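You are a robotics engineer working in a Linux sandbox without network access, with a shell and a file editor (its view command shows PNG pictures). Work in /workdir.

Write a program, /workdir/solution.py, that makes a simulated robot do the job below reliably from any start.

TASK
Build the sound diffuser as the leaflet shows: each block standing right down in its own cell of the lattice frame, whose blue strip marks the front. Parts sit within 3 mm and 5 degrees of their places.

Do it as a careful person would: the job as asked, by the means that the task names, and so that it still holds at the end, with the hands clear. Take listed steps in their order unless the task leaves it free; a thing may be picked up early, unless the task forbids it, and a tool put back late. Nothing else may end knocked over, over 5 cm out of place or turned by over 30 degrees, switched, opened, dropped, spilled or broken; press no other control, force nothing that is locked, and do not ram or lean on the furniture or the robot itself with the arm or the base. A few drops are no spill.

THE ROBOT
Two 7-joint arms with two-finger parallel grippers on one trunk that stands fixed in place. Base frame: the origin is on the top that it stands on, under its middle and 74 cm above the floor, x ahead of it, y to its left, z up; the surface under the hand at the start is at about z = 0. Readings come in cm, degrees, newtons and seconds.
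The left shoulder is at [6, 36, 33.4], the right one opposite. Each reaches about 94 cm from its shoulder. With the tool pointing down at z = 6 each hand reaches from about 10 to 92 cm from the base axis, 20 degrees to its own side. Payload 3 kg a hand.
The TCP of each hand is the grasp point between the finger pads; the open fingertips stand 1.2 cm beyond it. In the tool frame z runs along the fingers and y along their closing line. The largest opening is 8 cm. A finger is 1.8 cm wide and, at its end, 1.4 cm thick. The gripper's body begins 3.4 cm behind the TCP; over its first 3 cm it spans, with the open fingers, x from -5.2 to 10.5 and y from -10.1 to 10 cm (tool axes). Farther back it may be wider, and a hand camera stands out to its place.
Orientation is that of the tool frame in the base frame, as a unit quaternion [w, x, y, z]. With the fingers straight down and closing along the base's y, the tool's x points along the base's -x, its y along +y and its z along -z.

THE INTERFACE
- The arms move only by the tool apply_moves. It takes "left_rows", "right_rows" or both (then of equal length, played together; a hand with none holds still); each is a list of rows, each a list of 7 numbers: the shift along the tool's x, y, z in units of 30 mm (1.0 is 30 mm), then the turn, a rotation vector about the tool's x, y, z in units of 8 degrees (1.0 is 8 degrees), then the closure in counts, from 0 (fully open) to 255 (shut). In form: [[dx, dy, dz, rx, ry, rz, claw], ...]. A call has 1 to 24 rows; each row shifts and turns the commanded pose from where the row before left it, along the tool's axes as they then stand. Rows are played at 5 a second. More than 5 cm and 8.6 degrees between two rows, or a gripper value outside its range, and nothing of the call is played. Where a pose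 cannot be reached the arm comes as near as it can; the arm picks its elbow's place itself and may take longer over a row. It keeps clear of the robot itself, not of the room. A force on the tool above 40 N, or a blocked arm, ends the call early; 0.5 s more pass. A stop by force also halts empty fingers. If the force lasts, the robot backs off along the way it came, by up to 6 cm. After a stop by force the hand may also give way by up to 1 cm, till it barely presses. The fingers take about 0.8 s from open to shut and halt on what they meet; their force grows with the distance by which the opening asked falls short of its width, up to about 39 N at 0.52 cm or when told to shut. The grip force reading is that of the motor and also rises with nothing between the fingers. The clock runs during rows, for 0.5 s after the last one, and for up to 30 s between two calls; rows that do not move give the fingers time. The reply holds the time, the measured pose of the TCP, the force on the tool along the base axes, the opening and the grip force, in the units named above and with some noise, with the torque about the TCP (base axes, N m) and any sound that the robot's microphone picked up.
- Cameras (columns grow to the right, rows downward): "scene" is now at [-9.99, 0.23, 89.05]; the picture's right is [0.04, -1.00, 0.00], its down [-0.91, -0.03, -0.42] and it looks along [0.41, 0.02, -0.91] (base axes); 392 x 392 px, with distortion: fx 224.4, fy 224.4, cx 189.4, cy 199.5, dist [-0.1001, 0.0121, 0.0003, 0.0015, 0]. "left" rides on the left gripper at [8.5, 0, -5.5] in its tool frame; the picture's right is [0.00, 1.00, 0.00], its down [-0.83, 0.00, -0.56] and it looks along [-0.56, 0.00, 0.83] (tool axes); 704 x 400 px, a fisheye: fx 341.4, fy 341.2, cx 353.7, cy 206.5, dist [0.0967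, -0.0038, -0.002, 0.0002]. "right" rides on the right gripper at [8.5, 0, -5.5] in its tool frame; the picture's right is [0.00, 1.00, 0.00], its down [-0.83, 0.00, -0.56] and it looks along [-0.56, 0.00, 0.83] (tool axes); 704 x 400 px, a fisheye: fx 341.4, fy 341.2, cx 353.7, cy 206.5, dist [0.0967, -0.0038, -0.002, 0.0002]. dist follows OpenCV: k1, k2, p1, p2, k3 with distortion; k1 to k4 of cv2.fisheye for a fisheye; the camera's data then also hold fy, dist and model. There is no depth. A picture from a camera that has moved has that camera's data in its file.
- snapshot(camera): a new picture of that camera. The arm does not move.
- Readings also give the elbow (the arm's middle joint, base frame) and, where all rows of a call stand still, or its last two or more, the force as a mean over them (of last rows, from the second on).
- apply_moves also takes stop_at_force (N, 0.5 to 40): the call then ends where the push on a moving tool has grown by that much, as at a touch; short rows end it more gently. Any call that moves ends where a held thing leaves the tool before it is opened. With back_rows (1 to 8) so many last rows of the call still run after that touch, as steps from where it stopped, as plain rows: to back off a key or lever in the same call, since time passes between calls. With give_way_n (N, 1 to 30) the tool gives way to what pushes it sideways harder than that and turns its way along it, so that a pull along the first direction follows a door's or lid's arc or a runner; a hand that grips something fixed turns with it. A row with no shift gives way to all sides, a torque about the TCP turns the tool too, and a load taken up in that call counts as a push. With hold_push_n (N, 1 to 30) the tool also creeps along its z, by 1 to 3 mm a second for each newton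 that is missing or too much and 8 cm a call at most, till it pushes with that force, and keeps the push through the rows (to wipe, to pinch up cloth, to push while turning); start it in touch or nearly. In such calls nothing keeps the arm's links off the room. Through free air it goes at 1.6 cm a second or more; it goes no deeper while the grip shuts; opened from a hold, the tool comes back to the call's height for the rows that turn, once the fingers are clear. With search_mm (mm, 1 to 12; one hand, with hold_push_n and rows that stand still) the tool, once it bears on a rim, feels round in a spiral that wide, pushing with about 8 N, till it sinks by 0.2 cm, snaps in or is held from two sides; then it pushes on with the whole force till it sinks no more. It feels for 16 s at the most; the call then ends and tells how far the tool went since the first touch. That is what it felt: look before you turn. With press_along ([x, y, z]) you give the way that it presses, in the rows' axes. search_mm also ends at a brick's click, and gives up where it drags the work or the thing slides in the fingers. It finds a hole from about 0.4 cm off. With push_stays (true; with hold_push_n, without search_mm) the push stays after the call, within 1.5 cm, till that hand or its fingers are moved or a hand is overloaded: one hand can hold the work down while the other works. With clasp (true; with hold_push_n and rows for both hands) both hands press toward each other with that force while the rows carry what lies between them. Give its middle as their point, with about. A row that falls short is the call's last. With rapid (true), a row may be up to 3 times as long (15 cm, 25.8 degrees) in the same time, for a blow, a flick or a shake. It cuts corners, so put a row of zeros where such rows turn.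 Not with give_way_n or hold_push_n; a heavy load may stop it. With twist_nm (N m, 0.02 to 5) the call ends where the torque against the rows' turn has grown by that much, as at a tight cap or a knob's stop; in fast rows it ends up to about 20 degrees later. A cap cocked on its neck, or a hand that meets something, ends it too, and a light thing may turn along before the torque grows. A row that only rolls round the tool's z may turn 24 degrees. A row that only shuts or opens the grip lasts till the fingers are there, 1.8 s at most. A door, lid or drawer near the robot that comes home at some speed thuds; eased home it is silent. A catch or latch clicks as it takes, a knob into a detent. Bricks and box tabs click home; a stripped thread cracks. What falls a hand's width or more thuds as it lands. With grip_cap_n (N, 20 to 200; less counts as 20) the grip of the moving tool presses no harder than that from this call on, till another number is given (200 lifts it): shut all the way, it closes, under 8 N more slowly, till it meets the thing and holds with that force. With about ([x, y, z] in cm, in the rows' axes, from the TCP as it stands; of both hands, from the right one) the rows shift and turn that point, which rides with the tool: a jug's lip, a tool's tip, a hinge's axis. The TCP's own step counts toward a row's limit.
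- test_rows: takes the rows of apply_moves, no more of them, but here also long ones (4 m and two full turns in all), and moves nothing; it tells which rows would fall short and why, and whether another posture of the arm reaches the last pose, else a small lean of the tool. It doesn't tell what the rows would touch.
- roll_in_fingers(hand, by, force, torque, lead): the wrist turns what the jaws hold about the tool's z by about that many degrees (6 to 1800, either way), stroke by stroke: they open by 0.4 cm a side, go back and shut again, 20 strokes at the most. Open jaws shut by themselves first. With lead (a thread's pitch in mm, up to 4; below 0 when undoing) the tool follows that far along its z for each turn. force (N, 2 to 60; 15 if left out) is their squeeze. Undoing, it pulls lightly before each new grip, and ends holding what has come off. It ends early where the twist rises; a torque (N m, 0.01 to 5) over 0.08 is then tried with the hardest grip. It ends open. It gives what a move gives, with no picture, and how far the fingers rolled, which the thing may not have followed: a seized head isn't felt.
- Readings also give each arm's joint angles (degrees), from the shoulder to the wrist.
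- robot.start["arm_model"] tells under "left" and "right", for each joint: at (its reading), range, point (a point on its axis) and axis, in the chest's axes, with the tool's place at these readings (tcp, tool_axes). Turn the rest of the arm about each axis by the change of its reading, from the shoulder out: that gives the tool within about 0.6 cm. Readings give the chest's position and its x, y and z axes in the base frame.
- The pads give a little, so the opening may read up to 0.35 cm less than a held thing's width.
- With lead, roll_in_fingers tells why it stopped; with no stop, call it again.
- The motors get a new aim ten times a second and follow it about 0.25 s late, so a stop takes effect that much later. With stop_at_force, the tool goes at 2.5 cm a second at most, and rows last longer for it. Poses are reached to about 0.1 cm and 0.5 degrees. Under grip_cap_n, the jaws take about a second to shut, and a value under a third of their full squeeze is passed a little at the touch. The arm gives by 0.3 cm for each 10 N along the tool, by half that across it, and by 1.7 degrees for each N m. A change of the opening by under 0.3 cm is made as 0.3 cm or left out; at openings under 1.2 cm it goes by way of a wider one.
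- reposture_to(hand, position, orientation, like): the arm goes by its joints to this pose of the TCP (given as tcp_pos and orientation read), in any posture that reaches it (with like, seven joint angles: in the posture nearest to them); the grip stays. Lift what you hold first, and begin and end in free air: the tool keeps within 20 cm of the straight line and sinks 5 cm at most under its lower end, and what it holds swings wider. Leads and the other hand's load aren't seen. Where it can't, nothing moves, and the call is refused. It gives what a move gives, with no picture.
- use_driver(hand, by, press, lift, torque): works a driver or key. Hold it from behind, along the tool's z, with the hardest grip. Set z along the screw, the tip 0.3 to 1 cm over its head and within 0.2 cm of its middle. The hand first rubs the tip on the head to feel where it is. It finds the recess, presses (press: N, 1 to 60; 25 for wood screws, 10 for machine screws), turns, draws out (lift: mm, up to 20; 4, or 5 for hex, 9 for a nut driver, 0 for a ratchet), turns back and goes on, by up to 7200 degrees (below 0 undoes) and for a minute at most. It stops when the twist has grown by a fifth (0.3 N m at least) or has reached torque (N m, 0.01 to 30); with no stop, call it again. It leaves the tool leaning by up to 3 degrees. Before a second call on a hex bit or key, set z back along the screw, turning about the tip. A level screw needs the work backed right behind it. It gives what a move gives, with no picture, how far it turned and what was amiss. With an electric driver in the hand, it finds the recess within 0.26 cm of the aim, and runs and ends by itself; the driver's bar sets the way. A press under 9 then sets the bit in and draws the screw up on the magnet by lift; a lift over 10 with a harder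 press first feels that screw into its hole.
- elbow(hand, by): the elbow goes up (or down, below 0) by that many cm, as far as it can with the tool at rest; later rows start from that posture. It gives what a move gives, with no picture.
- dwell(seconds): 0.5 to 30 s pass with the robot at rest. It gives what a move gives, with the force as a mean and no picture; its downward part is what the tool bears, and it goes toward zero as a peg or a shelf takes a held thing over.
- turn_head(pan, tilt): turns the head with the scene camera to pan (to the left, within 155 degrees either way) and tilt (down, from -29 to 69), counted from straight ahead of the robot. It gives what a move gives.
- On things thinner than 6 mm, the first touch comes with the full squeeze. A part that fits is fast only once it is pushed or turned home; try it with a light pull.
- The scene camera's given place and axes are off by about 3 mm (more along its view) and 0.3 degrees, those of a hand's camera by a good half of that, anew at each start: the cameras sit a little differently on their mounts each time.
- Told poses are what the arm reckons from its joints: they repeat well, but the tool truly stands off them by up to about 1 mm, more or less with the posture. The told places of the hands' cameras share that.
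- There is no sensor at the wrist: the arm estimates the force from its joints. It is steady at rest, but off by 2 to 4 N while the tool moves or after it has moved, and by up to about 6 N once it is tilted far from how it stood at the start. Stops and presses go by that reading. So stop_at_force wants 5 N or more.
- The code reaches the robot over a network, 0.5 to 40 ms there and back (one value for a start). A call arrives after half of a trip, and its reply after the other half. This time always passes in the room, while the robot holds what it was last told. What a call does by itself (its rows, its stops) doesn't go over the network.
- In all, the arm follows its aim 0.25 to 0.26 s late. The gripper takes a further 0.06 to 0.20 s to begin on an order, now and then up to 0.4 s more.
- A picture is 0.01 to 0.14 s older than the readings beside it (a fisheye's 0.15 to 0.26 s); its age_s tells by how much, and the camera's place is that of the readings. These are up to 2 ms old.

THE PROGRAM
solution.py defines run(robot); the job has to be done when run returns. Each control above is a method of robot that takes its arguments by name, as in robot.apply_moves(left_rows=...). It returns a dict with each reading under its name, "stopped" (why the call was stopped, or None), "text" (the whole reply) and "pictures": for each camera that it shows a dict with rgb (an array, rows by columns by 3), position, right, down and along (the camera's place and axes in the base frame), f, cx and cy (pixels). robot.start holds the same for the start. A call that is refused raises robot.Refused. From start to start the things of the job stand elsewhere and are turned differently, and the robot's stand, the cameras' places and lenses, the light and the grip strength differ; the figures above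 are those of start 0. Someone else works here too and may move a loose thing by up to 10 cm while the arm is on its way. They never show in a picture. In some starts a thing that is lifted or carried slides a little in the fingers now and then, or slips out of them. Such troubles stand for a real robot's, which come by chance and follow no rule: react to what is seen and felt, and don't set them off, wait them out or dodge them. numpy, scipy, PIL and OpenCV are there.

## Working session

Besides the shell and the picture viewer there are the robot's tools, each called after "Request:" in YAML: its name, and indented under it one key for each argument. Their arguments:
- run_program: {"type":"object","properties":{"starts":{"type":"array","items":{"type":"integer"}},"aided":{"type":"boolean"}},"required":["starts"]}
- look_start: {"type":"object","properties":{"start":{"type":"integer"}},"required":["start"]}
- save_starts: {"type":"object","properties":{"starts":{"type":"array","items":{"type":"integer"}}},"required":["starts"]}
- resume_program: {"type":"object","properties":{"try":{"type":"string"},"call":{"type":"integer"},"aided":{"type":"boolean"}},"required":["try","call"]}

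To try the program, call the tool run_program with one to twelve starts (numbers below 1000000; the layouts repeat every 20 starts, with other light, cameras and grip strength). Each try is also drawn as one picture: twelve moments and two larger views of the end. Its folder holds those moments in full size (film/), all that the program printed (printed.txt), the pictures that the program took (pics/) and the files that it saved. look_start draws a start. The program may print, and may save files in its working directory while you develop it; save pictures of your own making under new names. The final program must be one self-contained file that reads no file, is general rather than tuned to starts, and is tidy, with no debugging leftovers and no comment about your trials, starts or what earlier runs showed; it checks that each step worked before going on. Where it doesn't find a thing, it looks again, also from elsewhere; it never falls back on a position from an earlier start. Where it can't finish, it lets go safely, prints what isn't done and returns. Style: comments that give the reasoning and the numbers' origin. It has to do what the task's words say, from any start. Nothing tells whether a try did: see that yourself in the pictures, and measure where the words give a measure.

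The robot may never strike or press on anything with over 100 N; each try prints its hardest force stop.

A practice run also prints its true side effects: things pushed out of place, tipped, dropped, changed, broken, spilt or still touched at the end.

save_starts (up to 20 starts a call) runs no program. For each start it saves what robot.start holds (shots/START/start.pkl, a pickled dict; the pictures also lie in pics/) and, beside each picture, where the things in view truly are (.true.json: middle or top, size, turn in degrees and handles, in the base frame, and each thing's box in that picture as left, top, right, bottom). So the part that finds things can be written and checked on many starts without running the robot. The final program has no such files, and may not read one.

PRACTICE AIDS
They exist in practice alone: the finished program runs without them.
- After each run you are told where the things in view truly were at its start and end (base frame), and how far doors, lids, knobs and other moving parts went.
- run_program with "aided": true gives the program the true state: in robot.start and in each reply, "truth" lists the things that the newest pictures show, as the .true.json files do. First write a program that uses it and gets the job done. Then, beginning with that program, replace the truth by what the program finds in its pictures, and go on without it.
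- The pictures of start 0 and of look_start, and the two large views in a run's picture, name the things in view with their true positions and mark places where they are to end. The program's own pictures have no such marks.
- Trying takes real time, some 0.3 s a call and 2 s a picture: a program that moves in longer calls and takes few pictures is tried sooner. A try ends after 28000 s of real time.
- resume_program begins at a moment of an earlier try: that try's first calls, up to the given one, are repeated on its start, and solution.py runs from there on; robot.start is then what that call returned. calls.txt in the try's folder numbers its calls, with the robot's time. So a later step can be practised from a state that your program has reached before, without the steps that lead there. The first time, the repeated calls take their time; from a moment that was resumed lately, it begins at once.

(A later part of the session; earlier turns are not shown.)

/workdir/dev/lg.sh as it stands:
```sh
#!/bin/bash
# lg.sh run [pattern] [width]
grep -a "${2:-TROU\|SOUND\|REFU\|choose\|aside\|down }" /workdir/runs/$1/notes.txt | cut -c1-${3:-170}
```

```bash
cd /workdir && grep -a -B4 -A3 "SOUND" runs/018_start0/notes.txt | cut -c1-250; echo; dev/lg.sh 018_start16 "TROU\|SOUND\|REFU\|choose\|aside\|down \|hunt\|gone" 150; echo; dev/lg.sh 018_start4 "TROU\|SOUND\|REFU\|ASIDE\|aside\|down \|hunt\|gone\|SLID" 170
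```

```text
640  907.4 grip 4.80 4.77 0.10 [-0.5, 0.6, 1.0] None
641  908.3 move right [31.46  0.63 16.11] -180 err [-0.15 -1.15  0.  ] [0. 0. 0.] [1.2, 1.0, 0.1] 4.77 None
643  909.4 placed [ 0.29 -0.23  0.94] 1.06 0.96
644  911.0 move right [31.47  0.55 33.  ] -180 err [ 0.53  0.31 -0.32] [0.11 0.   0.  ] [0.7, 0.7, 0.0] 4.77 None
645  913.0 SOUND ['stops so far: 1, the hardest at 64 N']
645  913.0 repose right [64.0, -27.3, -41.9, 129.9, -19.6, 69.2, -72.7] stopped (right hand): the force on the tool passed its limit at 64 N (the readings are from after the stop); the commanded pose is now the measured one

 75  104.8 choose left white [ 21.29 -18.7    2.25] 179 tilt 0 depth 1.00 5.60 merit 1.38 cell in_way 0 failed 0
109  157.9 choose right white [12.73  5.5   2.28] -144 tilt 12 depth 1.00 5.60 merit 0.92 cell in_way 0 failed 0
125  181.4 TROUBLE the block slipped out of the fingers
163  224.0 hunt white [22.  8.  7.] [22.28  7.55  5.14] lean 1.67 q 0.65 3
166  240.5 choose left white [22.28  7.55  5.14] -134 tilt 2 depth 1.50 5.60 merit 1.26 cell in_way 0 failed 0
199  285.6 choose right white [18.73 25.47  2.32] 164 tilt 12 depth 1.00 5.60 merit -1.62 cell in_way 1 failed 0
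200  285.6 choose right orange [26.28 25.13  3.58] 101 tilt 0 depth 0.60 4.70 merit -2.32 ASIDE in_way 0 failed 0
215  302.9 aside [ 48.  -36.    3.5] 0 60 0 failed 0
223  318.0 down [0.03 0.04 0.12]
230  326.7 choose right white [18.73 25.47  2.32] 164 tilt 12 depth 1.00 5.60 merit 0.38 cell in_way 0 failed 0
259  364.2 TROUBLE no white block can be taken
277  386.0 TROUBLE no white block can be taken
294  405.5 TROUBLE no white block can be taken
311  422.9 TROUBLE no white block can be taken
328  441.5 TROUBLE no white block can be taken

323  476.2 SOUND ['heard: thud']
323  476.2 TROUBLE the block slipped out of the fingers
360  517.7 hunt orange [31. 31.  5.] [30.15 32.43  2.  ] lean 89.89 q 0.87 3
363  532.4 choose right orange [30.15 32.43  2.  ] 123 tilt 6 depth 1.50 5.60 merit -3.88 ASIDE in_way 0 failed 0
377  550.8 aside [15.  -6.   1.9] 90 120 6 failed 0
384  563.6 down [-0.08 -0.03  0.07]
392  575.5 choose left orange [15.   -6.06  1.96] -61 tilt 42 depth 1.50 5.60 merit -3.03 ASIDE in_way 0 failed 0
406  593.5 aside [39.  39.   3.5] 0 -60 48 failed 0
409  600.7 SOUND ['left hand out of reach, approached as far as the arm can: row 2 (row 2: joint 6 at its end (1 is at the shoulder); short by 2.1 cm and 0.0 degrees)']
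409  600.7 TROUBLE the arm fell short
416  602.6 aside [48.  39.   3.5] 0 -60 49 failed 1
418  608.1 SOUND ['stops so far: 1']
418  608.1 TROUBLE stopped in row 8 (left hand): the arm was blocked (arm near the robot's body); the commanded pose is now the measured one
419  608.9 SOUND ['stops so far: 1']
420  610.1 SOUND ['stops so far: 1']
422  610.1 aside [39.  39.   3.5] 0 -60 48 failed 0
423  613.1 SOUND ['stops so far: 1']
424  616.2 SOUND ['stops so far: 1']
425  617.7 SOUND ['stops so far: 1']
426  618.9 SOUND ['stops so far: 1']
427  618.9 measure SLID [ 1.22 -0.07  1.8 ] chg [ 2.79 -0.76 -1.93] [ 1.31 10.91 -1.31] 0.69
428  622.0 SOUND ['stops so far: 1']
429  623.9 SOUND ['stops so far: 1']
429  623.9 down [0.01 0.13 0.47]
430  624.5 SOUND ['stops so far: 2, the hardest at 40 N']
431  626.0 SOUND ['stops so far: 2, the hardest at 40 N']
432  627.1 SOUND ['stops so far: 2, the hardest at 40 N']
433  627.1 TROUBLE the block did not stay where it was set down
434  629.1 SOUND ['stops so far: 2, the hardest at 40 N']
435  637.3 SOUND ['stops so far: 2, the hardest at 40 N']
436  638.4 SOUND ['stops so far: 2, the hardest at 40 N']
439  640.3 SOUND ['stops so far: 2, the hardest at 40 N']
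440  641.0 SOUND ['stops so far: 2, the hardest at 40 N']
441  642.1 SOUND ['stops so far: 2, the hardest at 40 N']
443  644.6 SOUND ['stops so far: 2, the hardest at 40 N']
444  648.0 SOUND ['stops so far: 2, the hardest at 40 N']
445  649.1 SOUND ['stops so far: 2, the hardest at 40 N']
448  651.1 SOUND ['stops so far: 2, the hardest at 40 N']
449  651.9 SOUND ['stops so far: 2, the hardest at 40 N']
450  653.0 SOUND ['stops so far: 2, the hardest at 40 N']
452  656.0 SOUND ['stops so far: 2, the hardest at 40 N']
453  658.6 SOUND ['stops so far: 2, the hardest at 40 N']
455  660.0 SOUND ['stops so far: 2, the hardest at 40 N']
456  663.4 SOUND ['stops so far: 2, the hardest at 40 N']
457  664.1 SOUND ['stops so far: 2, the hardest at 40 N']
458  665.2 SOUND ['stops so far: 2, the hardest at 40 N']
461  668.3 SOUND ['stops so far: 2, the hardest at 40 N']
462  669.0 SOUND ['stops so far: 2, the hardest at 40 N']
463  670.2 SOUND ['stops so far: 2, the hardest at 40 N']
466  673.2 SOUND ['stops so far: 2, the hardest at 40 N']
467  674.0 SOUND ['stops so far: 2, the hardest at 40 N']
468  675.1 SOUND ['stops so far: 2, the hardest at 40 N']
469  675.1 hunt orange [39. 43.  3.] [39.21 44.81  2.09] lean 89.75 q 0.82 3
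470  683.8 SOUND ['stops so far: 2, the hardest at 40 N']
471  686.6 SOUND ['stops so far: 2, the hardest at 40 N']
472  686.6 choose left orange [39.21 44.81  2.09] 87 tilt 42 depth 1.50 5.60 merit -2.80 ASIDE in_way 0 failed 0
473  688.5 SOUND ['stops so far: 2, the hardest at 40 N']
474  690.3 SOUND ['stops so far: 2, the hardest at 40 N']
475  695.6 SOUND ['stops so far: 2, the hardest at 40 N']
476  696.4 SOUND ['stops so far: 2, the hardest at 40 N']
477  697.3 SOUND ['stops so far: 2, the hardest at 40 N']
478  698.5 SOUND ['stops so far: 2, the hardest at 40 N']
480  699.5 SOUND ['stops so far: 2, the hardest at 40 N']
481  703.6 SOUND ['stops so far: 2, the hardest at 40 N']
482  704.7 SOUND ['stops so far: 2, the hardest at 40 N']
484  705.6 SOUND ['stops so far: 2, the hardest at 40 N']
485  707.6 SOUND ['stops so far: 2, the hardest at 40 N']
486  708.7 SOUND ['stops so far: 2, the hardest at 40 N']
487  708.7 aside [39.  39.   3.5] 0 -60 48 failed 0
488  710.1 SOUND ['stops so far: 2, the hardest at 40 N']
489  715.6 SOUND ['stops so far: 2, the hardest at 40 N']
490  717.4 SOUND ['stops so far: 2, the hardest at 40 N']
491  718.5 SOUND ['stops so far: 2, the hardest at 40 N']
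492  719.3 SOUND ['stops so far: 2, the hardest at 40 N']
493  720.4 SOUND ['stops so far: 2, the hardest at 40 N']
495  723.4 SOUND ['stops so far: 2, the hardest at 40 N']
496  725.5 SOUND ['stops so far: 2, the hardest at 40 N']
496  725.5 down [0.03 0.02 0.35]
497  726.5 SOUND ['stops so far: 2, the hardest at 40 N']
498  727.4 SOUND ['stops so far: 2, the hardest at 40 N']
499  728.5 SOUND ['stops so far: 2, the hardest at 40 N']
501  731.1 SOUND ['stops so far: 2, the hardest at 40 N']
502  733.6 SOUND ['stops so far: 2, the hardest at 40 N']
504  734.8 SOUND ['stops so far: 2, the hardest at 40 N']
505  736.6 SOUND ['stops so far: 2, the hardest at 40 N']
506  739.4 SOUND ['stops so far: 2, the hardest at 40 N']
507  740.1 SOUND ['stops so far: 2, the hardest at 40 N']
508  741.3 SOUND ['stops so far: 2, the hardest at 40 N']
510  742.3 SOUND ['stops so far: 2, the hardest at 40 N']
511  745.5 SOUND ['stops so far: 2, the hardest at 40 N']
512  746.7 SOUND ['stops so far: 2, the hardest at 40 N']
514  747.6 SOUND ['stops so far: 2, the hardest at 40 N']
515  749.6 SOUND ['stops so far: 2, the hardest at 40 N']
516  750.8 SOUND ['stops so far: 2, the hardest at 40 N']
518  753.7 SOUND ['stops so far: 2, the hardest at 40 N']
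519  758.2 SOUND ['stops so far: 2, the hardest at 40 N']
520  759.3 SOUND ['stops so far: 2, the hardest at 40 N']
521  760.5 SOUND ['stops so far: 2, the hardest at 40 N']
523  763.0 SOUND ['stops so far: 2, the hardest at 40 N']
524  764.1 SOUND ['stops so far: 2, the hardest at 40 N']
525  764.8 SOUND ['stops so far: 2, the hardest at 40 N']
526  766.0 SOUND ['stops so far: 2, the hardest at 40 N']
527  766.7 SOUND ['stops so far: 2, the hardest at 40 N']
528  767.9 SOUND ['stops so far: 2, the hardest at 40 N']
529  772.4 SOUND ['stops so far: 2, the hardest at 40 N']
530  773.6 SOUND ['stops so far: 2, the hardest at 40 N']
531  774.3 SOUND ['stops so far: 2, the hardest at 40 N']
532  775.4 SOUND ['stops so far: 2, the hardest at 40 N']
533  777.5 SOUND ['stops so far: 2, the hardest at 40 N']
534  778.4 SOUND ['stops so far: 2, the hardest at 40 N']
535  779.3 SOUND ['stops so far: 2, the hardest at 40 N']
536  780.5 SOUND ['stops so far: 2, the hardest at 40 N']
538  785.4 SOUND ['stops so far: 2, the hardest at 40 N']
539  788.7 SOUND ['stops so far: 2, the hardest at 40 N']
541  789.8 SOUND ['stops so far: 2, the hardest at 40 N']
542  791.6 SOUND ['stops so far: 2, the hardest at 40 N']
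543  794.9 SOUND ['stops so far: 2, the hardest at 40 N']
544  795.7 SOUND ['stops so far: 2, the hardest at 40 N']
545  796.8 SOUND ['stops so far: 2, the hardest at 40 N']
547  798.0 SOUND ['stops so far: 2, the hardest at 40 N']
548  800.3 SOUND ['stops so far: 2, the hardest at 40 N']
549  801.4 SOUND ['stops so far: 2, the hardest at 40 N']
551  802.2 SOUND ['stops so far: 2, the hardest at 40 N']
552  804.2 SOUND ['stops so far: 2, the hardest at 40 N']
553  805.4 SOUND ['stops so far: 2, the hardest at 40 N']
555  806.8 SOUND ['stops so far: 2, the hardest at 40 N']
556  809.5 SOUND ['stops so far: 2, the hardest at 40 N']
557  810.3 SOUND ['stops so far: 2, the hardest at 40 N']
558  811.4 SOUND ['stops so far: 2, the hardest at 40 N']
560  815.2 SOUND ['stops so far: 2, the hardest at 40 N']
561  816.4 SOUND ['stops so far: 2, the hardest at 40 N']
562  820.1 SOUND ['stops so far: 2, the hardest at 40 N']
563  821.3 SOUND ['stops so far: 2, the hardest at 40 N']
564  822.8 SOUND ['stops so far: 2, the hardest at 40 N']
565  826.3 SOUND ['stops so far: 2, the hardest at 40 N']
566  827.3 SOUND ['stops so far: 2, the hardest at 40 N']
567  828.2 SOUND ['stops so far: 2, the hardest at 40 N']
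568  829.3 SOUND ['stops so far: 2, the hardest at 40 N']
570  833.4 SOUND ['stops so far: 2, the hardest at 40 N']
571  834.8 SOUND ['stops so far: 2, the hardest at 40 N']
573  836.0 SOUND ['stops so far: 2, the hardest at 40 N']
574  837.7 SOUND ['stops so far: 2, the hardest at 40 N']
575  841.4 SOUND ['stops so far: 2, the hardest at 40 N']
576  842.1 SOUND ['stops so far: 2, the hardest at 40 N']
577  843.3 SOUND ['stops so far: 2, the hardest at 40 N']
579  844.5 SOUND ['stops so far: 2, the hardest at 40 N']
580  846.7 SOUND ['stops so far: 2, the hardest at 40 N']
581  847.9 SOUND ['stops so far: 2, the hardest at 40 N']
583  848.7 SOUND ['stops so far: 2, the hardest at 40 N']
584  850.7 SOUND ['stops so far: 2, the hardest at 40 N']
585  851.7 SOUND ['stops so far: 2, the hardest at 40 N']
587  853.1 SOUND ['stops so far: 2, the hardest at 40 N']
588  855.3 SOUND ['heard: thud', 'stops so far: 2, the hardest at 40 N']
588  855.3 TROUBLE the block slipped out of the fingers
589  856.4 SOUND ['stops so far: 2, the hardest at 40 N']
590  857.4 SOUND ['stops so far: 2, the hardest at 40 N']
591  858.7 SOUND ['stops so far: 2, the hardest at 40 N']
592  860.0 SOUND ['stops so far: 2, the hardest at 40 N']
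593  861.2 SOUND ['stops so far: 2, the hardest at 40 N']
596  863.0 SOUND ['stops so far: 2, the hardest at 40 N']
597  863.8 SOUND ['stops so far: 2, the hardest at 40 N']
598  864.9 SOUND ['stops so far: 2, the hardest at 40 N']
600  868.1 SOUND ['stops so far: 2, the hardest at 40 N']
601  870.7 SOUND ['stops so far: 2, the hardest at 40 N']
602  871.8 SOUND ['stops so far: 2, the hardest at 40 N']
605  873.8 SOUND ['stops so far: 2, the hardest at 40 N']
606  874.6 SOUND ['stops so far: 2, the hardest at 40 N']
607  875.7 SOUND ['stops so far: 2, the hardest at 40 N']
609  877.5 SOUND ['stops so far: 2, the hardest at 40 N']
611  882.6 SOUND ['stops so far: 2, the hardest at 40 N']
612  883.4 SOUND ['stops so far: 2, the hardest at 40 N']
613  884.5 SOUND ['stops so far: 2, the hardest at 40 N']
616  887.6 SOUND ['stops so far: 2, the hardest at 40 N']
617  888.3 SOUND ['stops so far: 2, the hardest at 40 N']
618  889.4 SOUND ['stops so far: 2, the hardest at 40 N']
621  892.5 SOUND ['stops so far: 2, the hardest at 40 N']
622  893.2 SOUND ['stops so far: 2, the hardest at 40 N']
623  894.3 SOUND ['stops so far: 2, the hardest at 40 N']
625  900.0 SOUND ['stops so far: 2, the hardest at 40 N']
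627  901.4 SOUND ['stops so far: 2, the hardest at 40 N']
628  906.7 SOUND ['stops so far: 2, the hardest at 40 N']
629  907.5 SOUND ['stops so far: 2, the hardest at 40 N']
630  908.2 SOUND ['stops so far: 2, the hardest at 40 N']
631  909.3 SOUND ['stops so far: 2, the hardest at 40 N']
634  912.4 SOUND ['stops so far: 2, the hardest at 40 N']
635  913.1 SOUND ['stops so far: 2, the hardest at 40 N']
636  914.2 SOUND ['stops so far: 2, the hardest at 40 N']
639  917.3 SOUND ['stops so far: 2, the hardest at 40 N']
640  918.1 SOUND ['stops so far: 2, the hardest at 40 N']
641  919.2 SOUND ['stops so far: 2, the hardest at 40 N']
642  919.2 hunt teal [ 32. -15.   5.] [ 31.13 -17.83   2.07] lean 89.85 q 0.79 3
643  928.8 SOUND ['stops so far: 2, the hardest at 40 N']
644  930.3 SOUND ['stops so far: 2, the hardest at 40 N']
646  931.5 SOUND ['stops so far: 2, the hardest at 40 N']
647  933.2 SOUND ['stops so far: 2, the hardest at 40 N']
648  935.8 SOUND ['stops so far: 2, the hardest at 40 N']
649  936.5 SOUND ['stops so far: 2, the hardest at 40 N']
650  937.6 SOUND ['stops so far: 2, the hardest at 40 N']
652  938.7 SOUND ['stops so far: 2, the hardest at 40 N']
653  940.7 SOUND ['stops so far: 2, the hardest at 40 N']
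654  941.8 SOUND ['stops so far: 2, the hardest at 40 N']
656  942.7 SOUND ['stops so far: 2, the hardest at 40 N']
657  944.6 SOUND ['stops so far: 2, the hardest at 40 N']
658  945.6 SOUND ['stops so far: 2, the hardest at 40 N']
660  947.2 SOUND ['stops so far: 2, the hardest at 40 N']
661  949.7 SOUND ['stops so far: 2, the hardest at 40 N']
662  950.7 SOUND ['stops so far: 2, the hardest at 40 N']
663  951.8 SOUND ['stops so far: 2, the hardest at 40 N']
665  955.4 SOUND ['stops so far: 2, the hardest at 40 N']
666  956.5 SOUND ['stops so far: 2, the hardest at 40 N']
667  957.3 SOUND ['stops so far: 2, the hardest at 40 N']
668  958.4 SOUND ['stops so far: 2, the hardest at 40 N']
669  959.1 SOUND ['stops so far: 2, the hardest at 40 N']
670  960.3 SOUND ['stops so far: 2, the hardest at 40 N']
671  961.0 SOUND ['stops so far: 2, the hardest at 40 N']
672  964.8 SOUND ['stops so far: 2, the hardest at 40 N']
673  965.9 SOUND ['stops so far: 2, the hardest at 40 N']
674  966.7 SOUND ['stops so far: 2, the hardest at 40 N']
675  967.8 SOUND ['stops so far: 2, the hardest at 40 N']
676  969.2 SOUND ['stops so far: 2, the hardest at 40 N']
677  987.1 SOUND ['stops so far: 2, the hardest at 40 N']
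678  988.5 SOUND ['stops so far: 2, the hardest at 40 N']
679  989.4 SOUND ['stops so far: 2, the hardest at 40 N']
680  990.5 SOUND ['stops so far: 2, the hardest at 40 N']
682  993.9 SOUND ['stops so far: 2, the hardest at 40 N']
683  995.3 SOUND ['stops so far: 2, the hardest at 40 N']
685  996.5 SOUND ['stops so far: 2, the hardest at 40 N']
686  998.2 SOUND ['stops so far: 2, the hardest at 40 N']
687 1000.4 SOUND ['stops so far: 2, the hardest at 40 N']
688 1001.1 SOUND ['stops so far: 2, the hardest at 40 N']
689 1002.3 SOUND ['stops so far: 2, the hardest at 40 N']
691 1003.3 SOUND ['stops so far: 2, the hardest at 40 N']
692 1005.5 SOUND ['stops so far: 2, the hardest at 40 N']
693 1006.6 SOUND ['stops so far: 2, the hardest at 40 N']
695 1007.5 SOUND ['stops so far: 2, the hardest at 40 N']
696 1009.5 SOUND ['stops so far: 2, the hardest at 40 N']
697 1011.2 SOUND ['stops so far: 2, the hardest at 40 N']
699 1012.6 SOUND ['stops so far: 2, the hardest at 40 N']
700 1014.5 SOUND ['stops so far: 2, the hardest at 40 N']
701 1015.2 SOUND ['stops so far: 2, the hardest at 40 N']
702 1016.4 SOUND ['stops so far: 2, the hardest at 40 N']
704 1023.7 SOUND ['stops so far: 2, the hardest at 40 N']
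705 1024.8 SOUND ['stops so far: 2, the hardest at 40 N']
706 1028.6 SOUND ['stops so far: 2, the hardest at 40 N']
707 1029.8 SOUND ['stops so far: 2, the hardest at 40 N']
708 1031.9 SOUND ['stops so far: 2, the hardest at 40 N']
709 1032.8 SOUND ['stops so far: 2, the hardest at 40 N']
710 1033.8 SOUND ['stops so far: 2, the hardest at 40 N']
711 1034.9 SOUND ['stops so far: 2, the hardest at 40 N']
713 1036.9 SOUND ['stops so far: 2, the hardest at 40 N']
714 1040.4 SOUND ['stops so far: 2, the hardest at 40 N']
715 1043.8 SOUND ['stops so far: 2, the hardest at 40 N']
716 1043.8 choose left teal [ 31.13 -17.83   2.07] -101 tilt 30 depth 1.50 5.60 merit -3.00 ASIDE in_way 0 failed 0
717 1045.0 SOUND ['stops so far: 2, the hardest at 40 N']
718 1046.8 SOUND ['stops so far: 2, the hardest at 40 N']
719 1048.7 SOUND ['stops so far: 2, the hardest at 40 N']
720 1049.4 SOUND ['stops so far: 2, the hardest at 40 N']
721 1050.6 SOUND ['stops so far: 2, the hardest at 40 N']
723 1051.8 SOUND ['stops so far: 2, the hardest at 40 N']
724 1055.9 SOUND ['stops so far: 2, the hardest at 40 N']
725 1057.0 SOUND ['stops so far: 2, the hardest at 40 N']
727 1057.9 SOUND ['stops so far: 2, the hardest at 40 N']
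728 1059.9 SOUND ['stops so far: 2, the hardest at 40 N']
729 1061.4 SOUND ['stops so far: 2, the hardest at 40 N']
730 1061.4 aside [ 33.   -21.     4.75] 0 -30 60 failed 0
731 1063.1 SOUND ['stops so far: 2, the hardest at 40 N']
732 1069.7 SOUND ['stops so far: 2, the hardest at 40 N']
733 1070.4 SOUND ['stops so far: 2, the hardest at 40 N']
734 1071.5 SOUND ['stops so far: 2, the hardest at 40 N']
736 1074.7 SOUND ['stops so far: 2, the hardest at 40 N']
737 1076.9 SOUND ['stops so far: 2, the hardest at 40 N']
737 1076.9 down [-0.01 -0.02  0.24]
738 1077.9 SOUND ['stops so far: 2, the hardest at 40 N']
739 1078.8 SOUND ['stops so far: 2, the hardest at 40 N']
740 1079.9 SOUND ['stops so far: 2, the hardest at 40 N']
742 1082.8 SOUND ['stops so far: 2, the hardest at 40 N']
743 1087.3 SOUND ['stops so far: 2, the hardest at 40 N']
745 1088.5 SOUND ['stops so far: 2, the hardest at 40 N']
746 1090.3 SOUND ['stops so far: 2, the hardest at 40 N']
747 1092.3 SOUND ['stops so far: 2, the hardest at 40 N']
748 1093.1 SOUND ['stops so far: 2, the hardest at 40 N']
749 1094.2 SOUND ['stops so far: 2, the hardest at 40 N']
751 1095.5 SOUND ['stops so far: 2, the hardest at 40 N']
752 1097.2 SOUND ['stops so far: 2, the hardest at 40 N']
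753 1098.4 SOUND ['stops so far: 2, the hardest at 40 N']
755 1099.2 SOUND ['stops so far: 2, the hardest at 40 N']
756 1101.3 SOUND ['stops so far: 2, the hardest at 40 N']
757 1102.7 SOUND ['stops so far: 2, the hardest at 40 N']
759 1104.2 SOUND ['stops so far: 2, the hardest at 40 N']
760 1106.2 SOUND ['stops so far: 2, the hardest at 40 N']
761 1106.9 SOUND ['stops so far: 2, the hardest at 40 N']
762 1108.1 SOUND ['stops so far: 2, the hardest at 40 N']
764 1112.2 SOUND ['stops so far: 2, the hardest at 40 N']
765 1113.3 SOUND ['stops so far: 2, the hardest at 40 N']
766 1114.0 SOUND ['stops so far: 2, the hardest at 40 N']
767 1115.2 SOUND ['stops so far: 2, the hardest at 40 N']
768 1120.0 SOUND ['stops so far: 2, the hardest at 40 N']
769 1121.1 SOUND ['stops so far: 2, the hardest at 40 N']
770 1121.9 SOUND ['stops so far: 2, the hardest at 40 N']
771 1123.0 SOUND ['stops so far: 2, the hardest at 40 N']
772 1125.2 SOUND ['stops so far: 2, the hardest at 40 N']
773 1126.1 SOUND ['stops so far: 2, the hardest at 40 N']
774 1127.0 SOUND ['stops so far: 2, the hardest at 40 N']
775 1128.2 SOUND ['stops so far: 2, the hardest at 40 N']
777 1134.5 SOUND ['stops so far: 2, the hardest at 40 N']
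778 1135.8 SOUND ['stops so far: 2, the hardest at 40 N']
780 1137.0 SOUND ['stops so far: 2, the hardest at 40 N']
781 1138.6 SOUND ['stops so far: 2, the hardest at 40 N']
782 1140.7 SOUND ['stops so far: 2, the hardest at 40 N']
783 1141.4 SOUND ['stops so far: 2, the hardest at 40 N']
784 1142.5 SOUND ['stops so far: 2, the hardest at 40 N']
786 1143.8 SOUND ['stops so far: 2, the hardest at 40 N']
787 1145.5 SOUND ['stops so far: 2, the hardest at 40 N']
788 1146.7 SOUND ['stops so far: 2, the hardest at 40 N']
790 1147.5 SOUND ['stops so far: 2, the hardest at 40 N']
791 1149.5 SOUND ['stops so far: 2, the hardest at 40 N']
792 1151.2 SOUND ['stops so far: 2, the hardest at 40 N']
794 1152.6 SOUND ['stops so far: 2, the hardest at 40 N']
795 1155.4 SOUND ['stops so far: 2, the hardest at 40 N']
796 1156.2 SOUND ['stops so far: 2, the hardest at 40 N']
797 1157.3 SOUND ['stops so far: 2, the hardest at 40 N']
799 1161.2 SOUND ['stops so far: 2, the hardest at 40 N']
800 1162.3 SOUND ['stops so far: 2, the hardest at 40 N']
801 1167.1 SOUND ['stops so far: 2, the hardest at 40 N']
802 1168.2 SOUND ['stops so far: 2, the hardest at 40 N']
803 1170.6 SOUND ['stops so far: 2, the hardest at 40 N']
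804 1171.9 SOUND ['stops so far: 2, the hardest at 40 N']
805 1172.9 SOUND ['stops so far: 2, the hardest at 40 N']
806 1174.0 SOUND ['stops so far: 2, the hardest at 40 N']
808 1178.8 SOUND ['stops so far: 2, the hardest at 40 N']
809 1181.7 SOUND ['stops so far: 2, the hardest at 40 N']
811 1182.9 SOUND ['stops so far: 2, the hardest at 40 N']
812 1184.5 SOUND ['stops so far: 2, the hardest at 40 N']
813 1186.4 SOUND ['stops so far: 2, the hardest at 40 N']
814 1187.3 SOUND ['stops so far: 2, the hardest at 40 N']
815 1188.4 SOUND ['stops so far: 2, the hardest at 40 N']
817 1189.7 SOUND ['stops so far: 2, the hardest at 40 N']
818 1191.5 SOUND ['stops so far: 2, the hardest at 40 N']
819 1192.6 SOUND ['stops so far: 2, the hardest at 40 N']
821 1193.5 SOUND ['stops so far: 2, the hardest at 40 N']
822 1195.5 SOUND ['stops so far: 2, the hardest at 40 N']
823 1197.2 SOUND ['stops so far: 2, the hardest at 40 N']
825 1198.6 SOUND ['stops so far: 2, the hardest at 40 N']
826 1201.5 SOUND ['stops so far: 2, the hardest at 40 N']
827 1202.3 SOUND ['stops so far: 2, the hardest at 40 N']
828 1203.4 SOUND ['stops so far: 2, the hardest at 40 N']
830 1212.6 SOUND ['stops so far: 2, the hardest at 40 N']
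831 1213.8 SOUND ['stops so far: 2, the hardest at 40 N']
832 1218.6 SOUND ['stops so far: 2, the hardest at 40 N']
833 1219.7 SOUND ['stops so far: 2, the hardest at 40 N']
834 1221.8 SOUND ['stops so far: 2, the hardest at 40 N']
835 1222.8 SOUND ['stops so far: 2, the hardest at 40 N']
836 1223.7 SOUND ['stops so far: 2, the hardest at 40 N']
837 1224.9 SOUND ['stops so far: 2, the hardest at 40 N']
839 1230.2 SOUND ['stops so far: 2, the hardest at 40 N']
840 1233.3 SOUND ['stops so far: 2, the hardest at 40 N']
842 1234.5 SOUND ['stops so far: 2, the hardest at 40 N']
843 1236.2 SOUND ['stops so far: 2, the hardest at 40 N']
844 1238.5 SOUND ['stops so far: 2, the hardest at 40 N']
845 1239.3 SOUND ['stops so far: 2, the hardest at 40 N']
846 1240.4 SOUND ['stops so far: 2, the hardest at 40 N']
848 1241.7 SOUND ['stops so far: 2, the hardest at 40 N']
849 1243.4 SOUND ['stops so far: 2, the hardest at 40 N']
850 1244.6 SOUND ['stops so far: 2, the hardest at 40 N']
852 1245.4 SOUND ['stops so far: 2, the hardest at 40 N']
853 1247.5 SOUND ['stops so far: 2, the hardest at 40 N']
854 1248.9 SOUND ['stops so far: 2, the hardest at 40 N']
856 1250.5 SOUND ['stops so far: 2, the hardest at 40 N']
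857 1253.4 SOUND ['stops so far: 2, the hardest at 40 N']
858 1254.1 SOUND ['stops so far: 2, the hardest at 40 N']
859 1255.3 SOUND ['stops so far: 2, the hardest at 40 N']
861 1261.9 SOUND ['stops so far: 2, the hardest at 40 N']
862 1263.1 SOUND ['stops so far: 2, the hardest at 40 N']
863 1268.9 SOUND ['stops so far: 2, the hardest at 40 N']
864 1270.0 SOUND ['stops so far: 2, the hardest at 40 N']
865 1270.8 SOUND ['stops so far: 2, the hardest at 40 N']
866 1271.9 SOUND ['stops so far: 2, the hardest at 40 N']
867 1272.7 SOUND ['stops so far: 2, the hardest at 40 N']
868 1273.8 SOUND ['stops so far: 2, the hardest at 40 N']
869 1276.0 SOUND ['stops so far: 2, the hardest at 40 N']
870 1276.9 SOUND ['stops so far: 2, the hardest at 40 N']
871 1277.8 SOUND ['stops so far: 2, the hardest at 40 N']
872 1279.0 SOUND ['stops so far: 2, the hardest at 40 N']
874 1282.2 SOUND ['stops so far: 2, the hardest at 40 N']
875 1284.5 SOUND ['stops so far: 2, the hardest at 40 N']
877 1285.7 SOUND ['stops so far: 2, the hardest at 40 N']
878 1287.2 SOUND ['stops so far: 2, the hardest at 40 N']
879 1289.8 SOUND ['stops so far: 2, the hardest at 40 N']
880 1290.5 SOUND ['stops so far: 2, the hardest at 40 N']
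881 1291.6 SOUND ['stops so far: 2, the hardest at 40 N']
883 1292.9 SOUND ['stops so far: 2, the hardest at 40 N']
884 1294.8 SOUND ['stops so far: 2, the hardest at 40 N']
885 1295.9 SOUND ['stops so far: 2, the hardest at 40 N']
887 1296.8 SOUND ['stops so far: 2, the hardest at 40 N']
888 1298.8 SOUND ['stops so far: 2, the hardest at 40 N']
889 1300.5 SOUND ['stops so far: 2, the hardest at 40 N']
891 1301.9 SOUND ['stops so far: 2, the hardest at 40 N']
892 1303.9 SOUND ['stops so far: 2, the hardest at 40 N']
893 1304.6 SOUND ['stops so far: 2, the hardest at 40 N']
894 1305.7 SOUND ['stops so far: 2, the hardest at 40 N']
896 1312.6 SOUND ['stops so far: 2, the hardest at 40 N']
897 1313.8 SOUND ['stops so far: 2, the hardest at 40 N']
898 1318.5 SOUND ['stops so far: 2, the hardest at 40 N']
899 1319.6 SOUND ['stops so far: 2, the hardest at 40 N']
900 1321.8 SOUND ['stops so far: 2, the hardest at 40 N']
901 1322.8 SOUND ['stops so far: 2, the hardest at 40 N']
902 1323.7 SOUND ['stops so far: 2, the hardest at 40 N']
903 1324.9 SOUND ['stops so far: 2, the hardest at 40 N']
905 1326.5 SOUND ['stops so far: 2, the hardest at 40 N']
906 1330.2 SOUND ['stops so far: 2, the hardest at 40 N']
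```

```bash
cd /workdir && ls && wc -l src/*.py dev/*.py && cat dev/wrap.py && cat dev/build.py && cat dev/lg.sh
```

```text
dev
pics
runs
shots
solution.py
src
src_v1
start0
   199 src/a_geometry.py
   282 src/b_vision.py
   201 src/c_blocks.py
   160 src/d_arm.py
   497 src/e_job.py
    40 dev/base.py
     8 dev/build.py
     3 dev/buildx.py
    33 dev/cam.py
    19 dev/exp1.py
    26 dev/exp2.py
    26 dev/exp3.py
    15 dev/f1.py
    21 dev/kin.py
    19 dev/layouts.py
    54 dev/lib.py
    12 dev/mont.py
    11 dev/plan.py
    15 dev/show.py
    25 dev/t1.py
     8 dev/t2.py
    66 dev/t3.py
    18 dev/t4.py
    12 dev/t5.py
    52 dev/t6.py
    52 dev/t7.py
    22 dev/t8.py
    39 dev/t9.py
    15 dev/u1.py
    27 dev/u2.py
    60 dev/wrap.py
  2037 total

# ===== DEV WRAPPER
import pickle as _pk, time as _tm, traceback as _tb
np.set_printoptions(linewidth=300, suppress=True, precision=2)
_LOG = []; _CALLS = []
def note(*a):
    _LOG.append("%3d %6.1f " % (len(_CALLS), _T[0]) + " ".join(("%.2f" % x) if isinstance(x, (float, np.floating)) else str(x) for x in a))
_T = [0.0]
def _raw(x):
    if isinstance(x, Block): return ("Block", x.colour, _raw(x.pose))
    if isinstance(x, Box): return ("Box", _raw(x.pose), x.half)
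    if isinstance(x, Pose): return ("Pose", x.place.copy(), x.axes.copy())
    if isinstance(x, list): return [_raw(y) for y in x]
    return x
def keep(tag, **k):
    _CALLS[-1][2].setdefault("keep", {})[tag] = {a: _raw(b) for a, b in k.items()}
class _Rec:
    def __init__(s, r): s._r = r; s.start = r.start; s.Refused = r.Refused; s.tr = {}
    def __getattr__(s, name):
        def f(**k):
            try: r = getattr(s._r, name)(**k)
            except s.Refused as e:
                _CALLS.append((name, k, None)); note("REFUSED", name, e); raise
            _T[0] = r.get("time_s", _T[0])
            keep = {a: b for a, b in r.items() if a not in ("pictures", "truth")}
            keep["pictures"] = {c: {a: (cv2.imencode(".png", np.asarray(b))[1] if a == "rgb" else b) for a, b in p.items()} for c, p in r.get("pictures", {}).items()}
            if name == "snapshot": keep["truth"] = r.get("truth")
            _CALLS.append((name, k, keep))
            snd = [l[:200] for l in str(r.get("text", "")).split("\n") if name not in ("snapshot", "test_rows") and not l.startswith(("left_", "right_", "time_s", "chest", "head pan", "left joints", "right joints", "stopped", "the left tool went", "the right tool went")) and l]
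            if snd: note("SOUND", snd)
            return r
        return f
DROP = 0.0
SALT = 0
_RND = [None]; _DROPS = [0]
def dev_drop(job, way):
    if _RND[0] is None: _RND[0] = np.random.default_rng([SALT, int(abs(job.robot.start["left_tcp_pos"][1]) * 100)])
    r = _RND[0]
    if r.random() >= DROP: return
    arm = job.arm; arm.follow(way[:1])
    poses = [p for a, b in zip(way, way[1:]) for p in arm.between(a, b)]
    n = int(r.random() ** 0.7 * len(poses))
    if n: arm.readings = job.robot.apply_moves(**arm.rows(poses[:min(n, 24)]))
    if n > 24: arm.readings = job.robot.apply_moves(**arm.rows(poses[24:min(n, 48)]))
    n = min(n, 48)
    rows = arm.rows((poses[n:] + poses[-1:] * 3)[:3])
    for row in list(rows.values())[0]: row[6] = 90
    note("FAKEDROP", job.held.colour, job.held.carried_by(arm.pose).foot); _DROPS[0] += 1
    arm.readings = job.robot.apply_moves(**rows)
    arm.rest(); arm.grip(0)
    raise Trouble("fake slip")
_run = run
def run(robot):
    t = _tm.process_time()
    try: _run(_Rec(robot))
    except Exception:
        note("CRASH", _tb.format_exc()); print(_LOG[-1][-300:])
    open("notes.txt", "w").write("\n".join(_LOG) + "\n")
    _pk.dump(({a: b for a, b in robot.start.items() if a != "pictures"}, _CALLS), open("calls.pkl", "wb"))
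    print("cpu %d robot %d calls %d troubles %d" % (_tm.process_time() - t, _T[0], len(_CALLS), sum("TROUBLE" in l for l in _LOG)), "drops", _DROPS[0], "slid", sum("SLID" in l for l in _LOG))
import glob,sys
src="\n".join(open(f).read() for f in sorted(glob.glob('/workdir/src/*.py')))
if len(sys.argv)>1 and sys.argv[1]=='final':
    src="".join(l for l in src.splitlines(True) if not l.rstrip().endswith('#DEV'))
else:
    src+=open('/workdir/dev/wrap.py').read()
    if len(sys.argv)>2: src=src.replace('DROP = 0.0','DROP = '+sys.argv[1]).replace('SALT = 0','SALT = '+sys.argv[2])
compile(src,'solution.py','exec'); open('/workdir/solution.py','w').write(src); print(len(src.splitlines()),'lines')
#!/bin/bash
# lg.sh run [pattern] [width]
grep -a "${2:-TROU\|SOUND\|REFU\|choose\|aside\|down }" /workdir/runs/$1/notes.txt | cut -c1-${3:-170}
```

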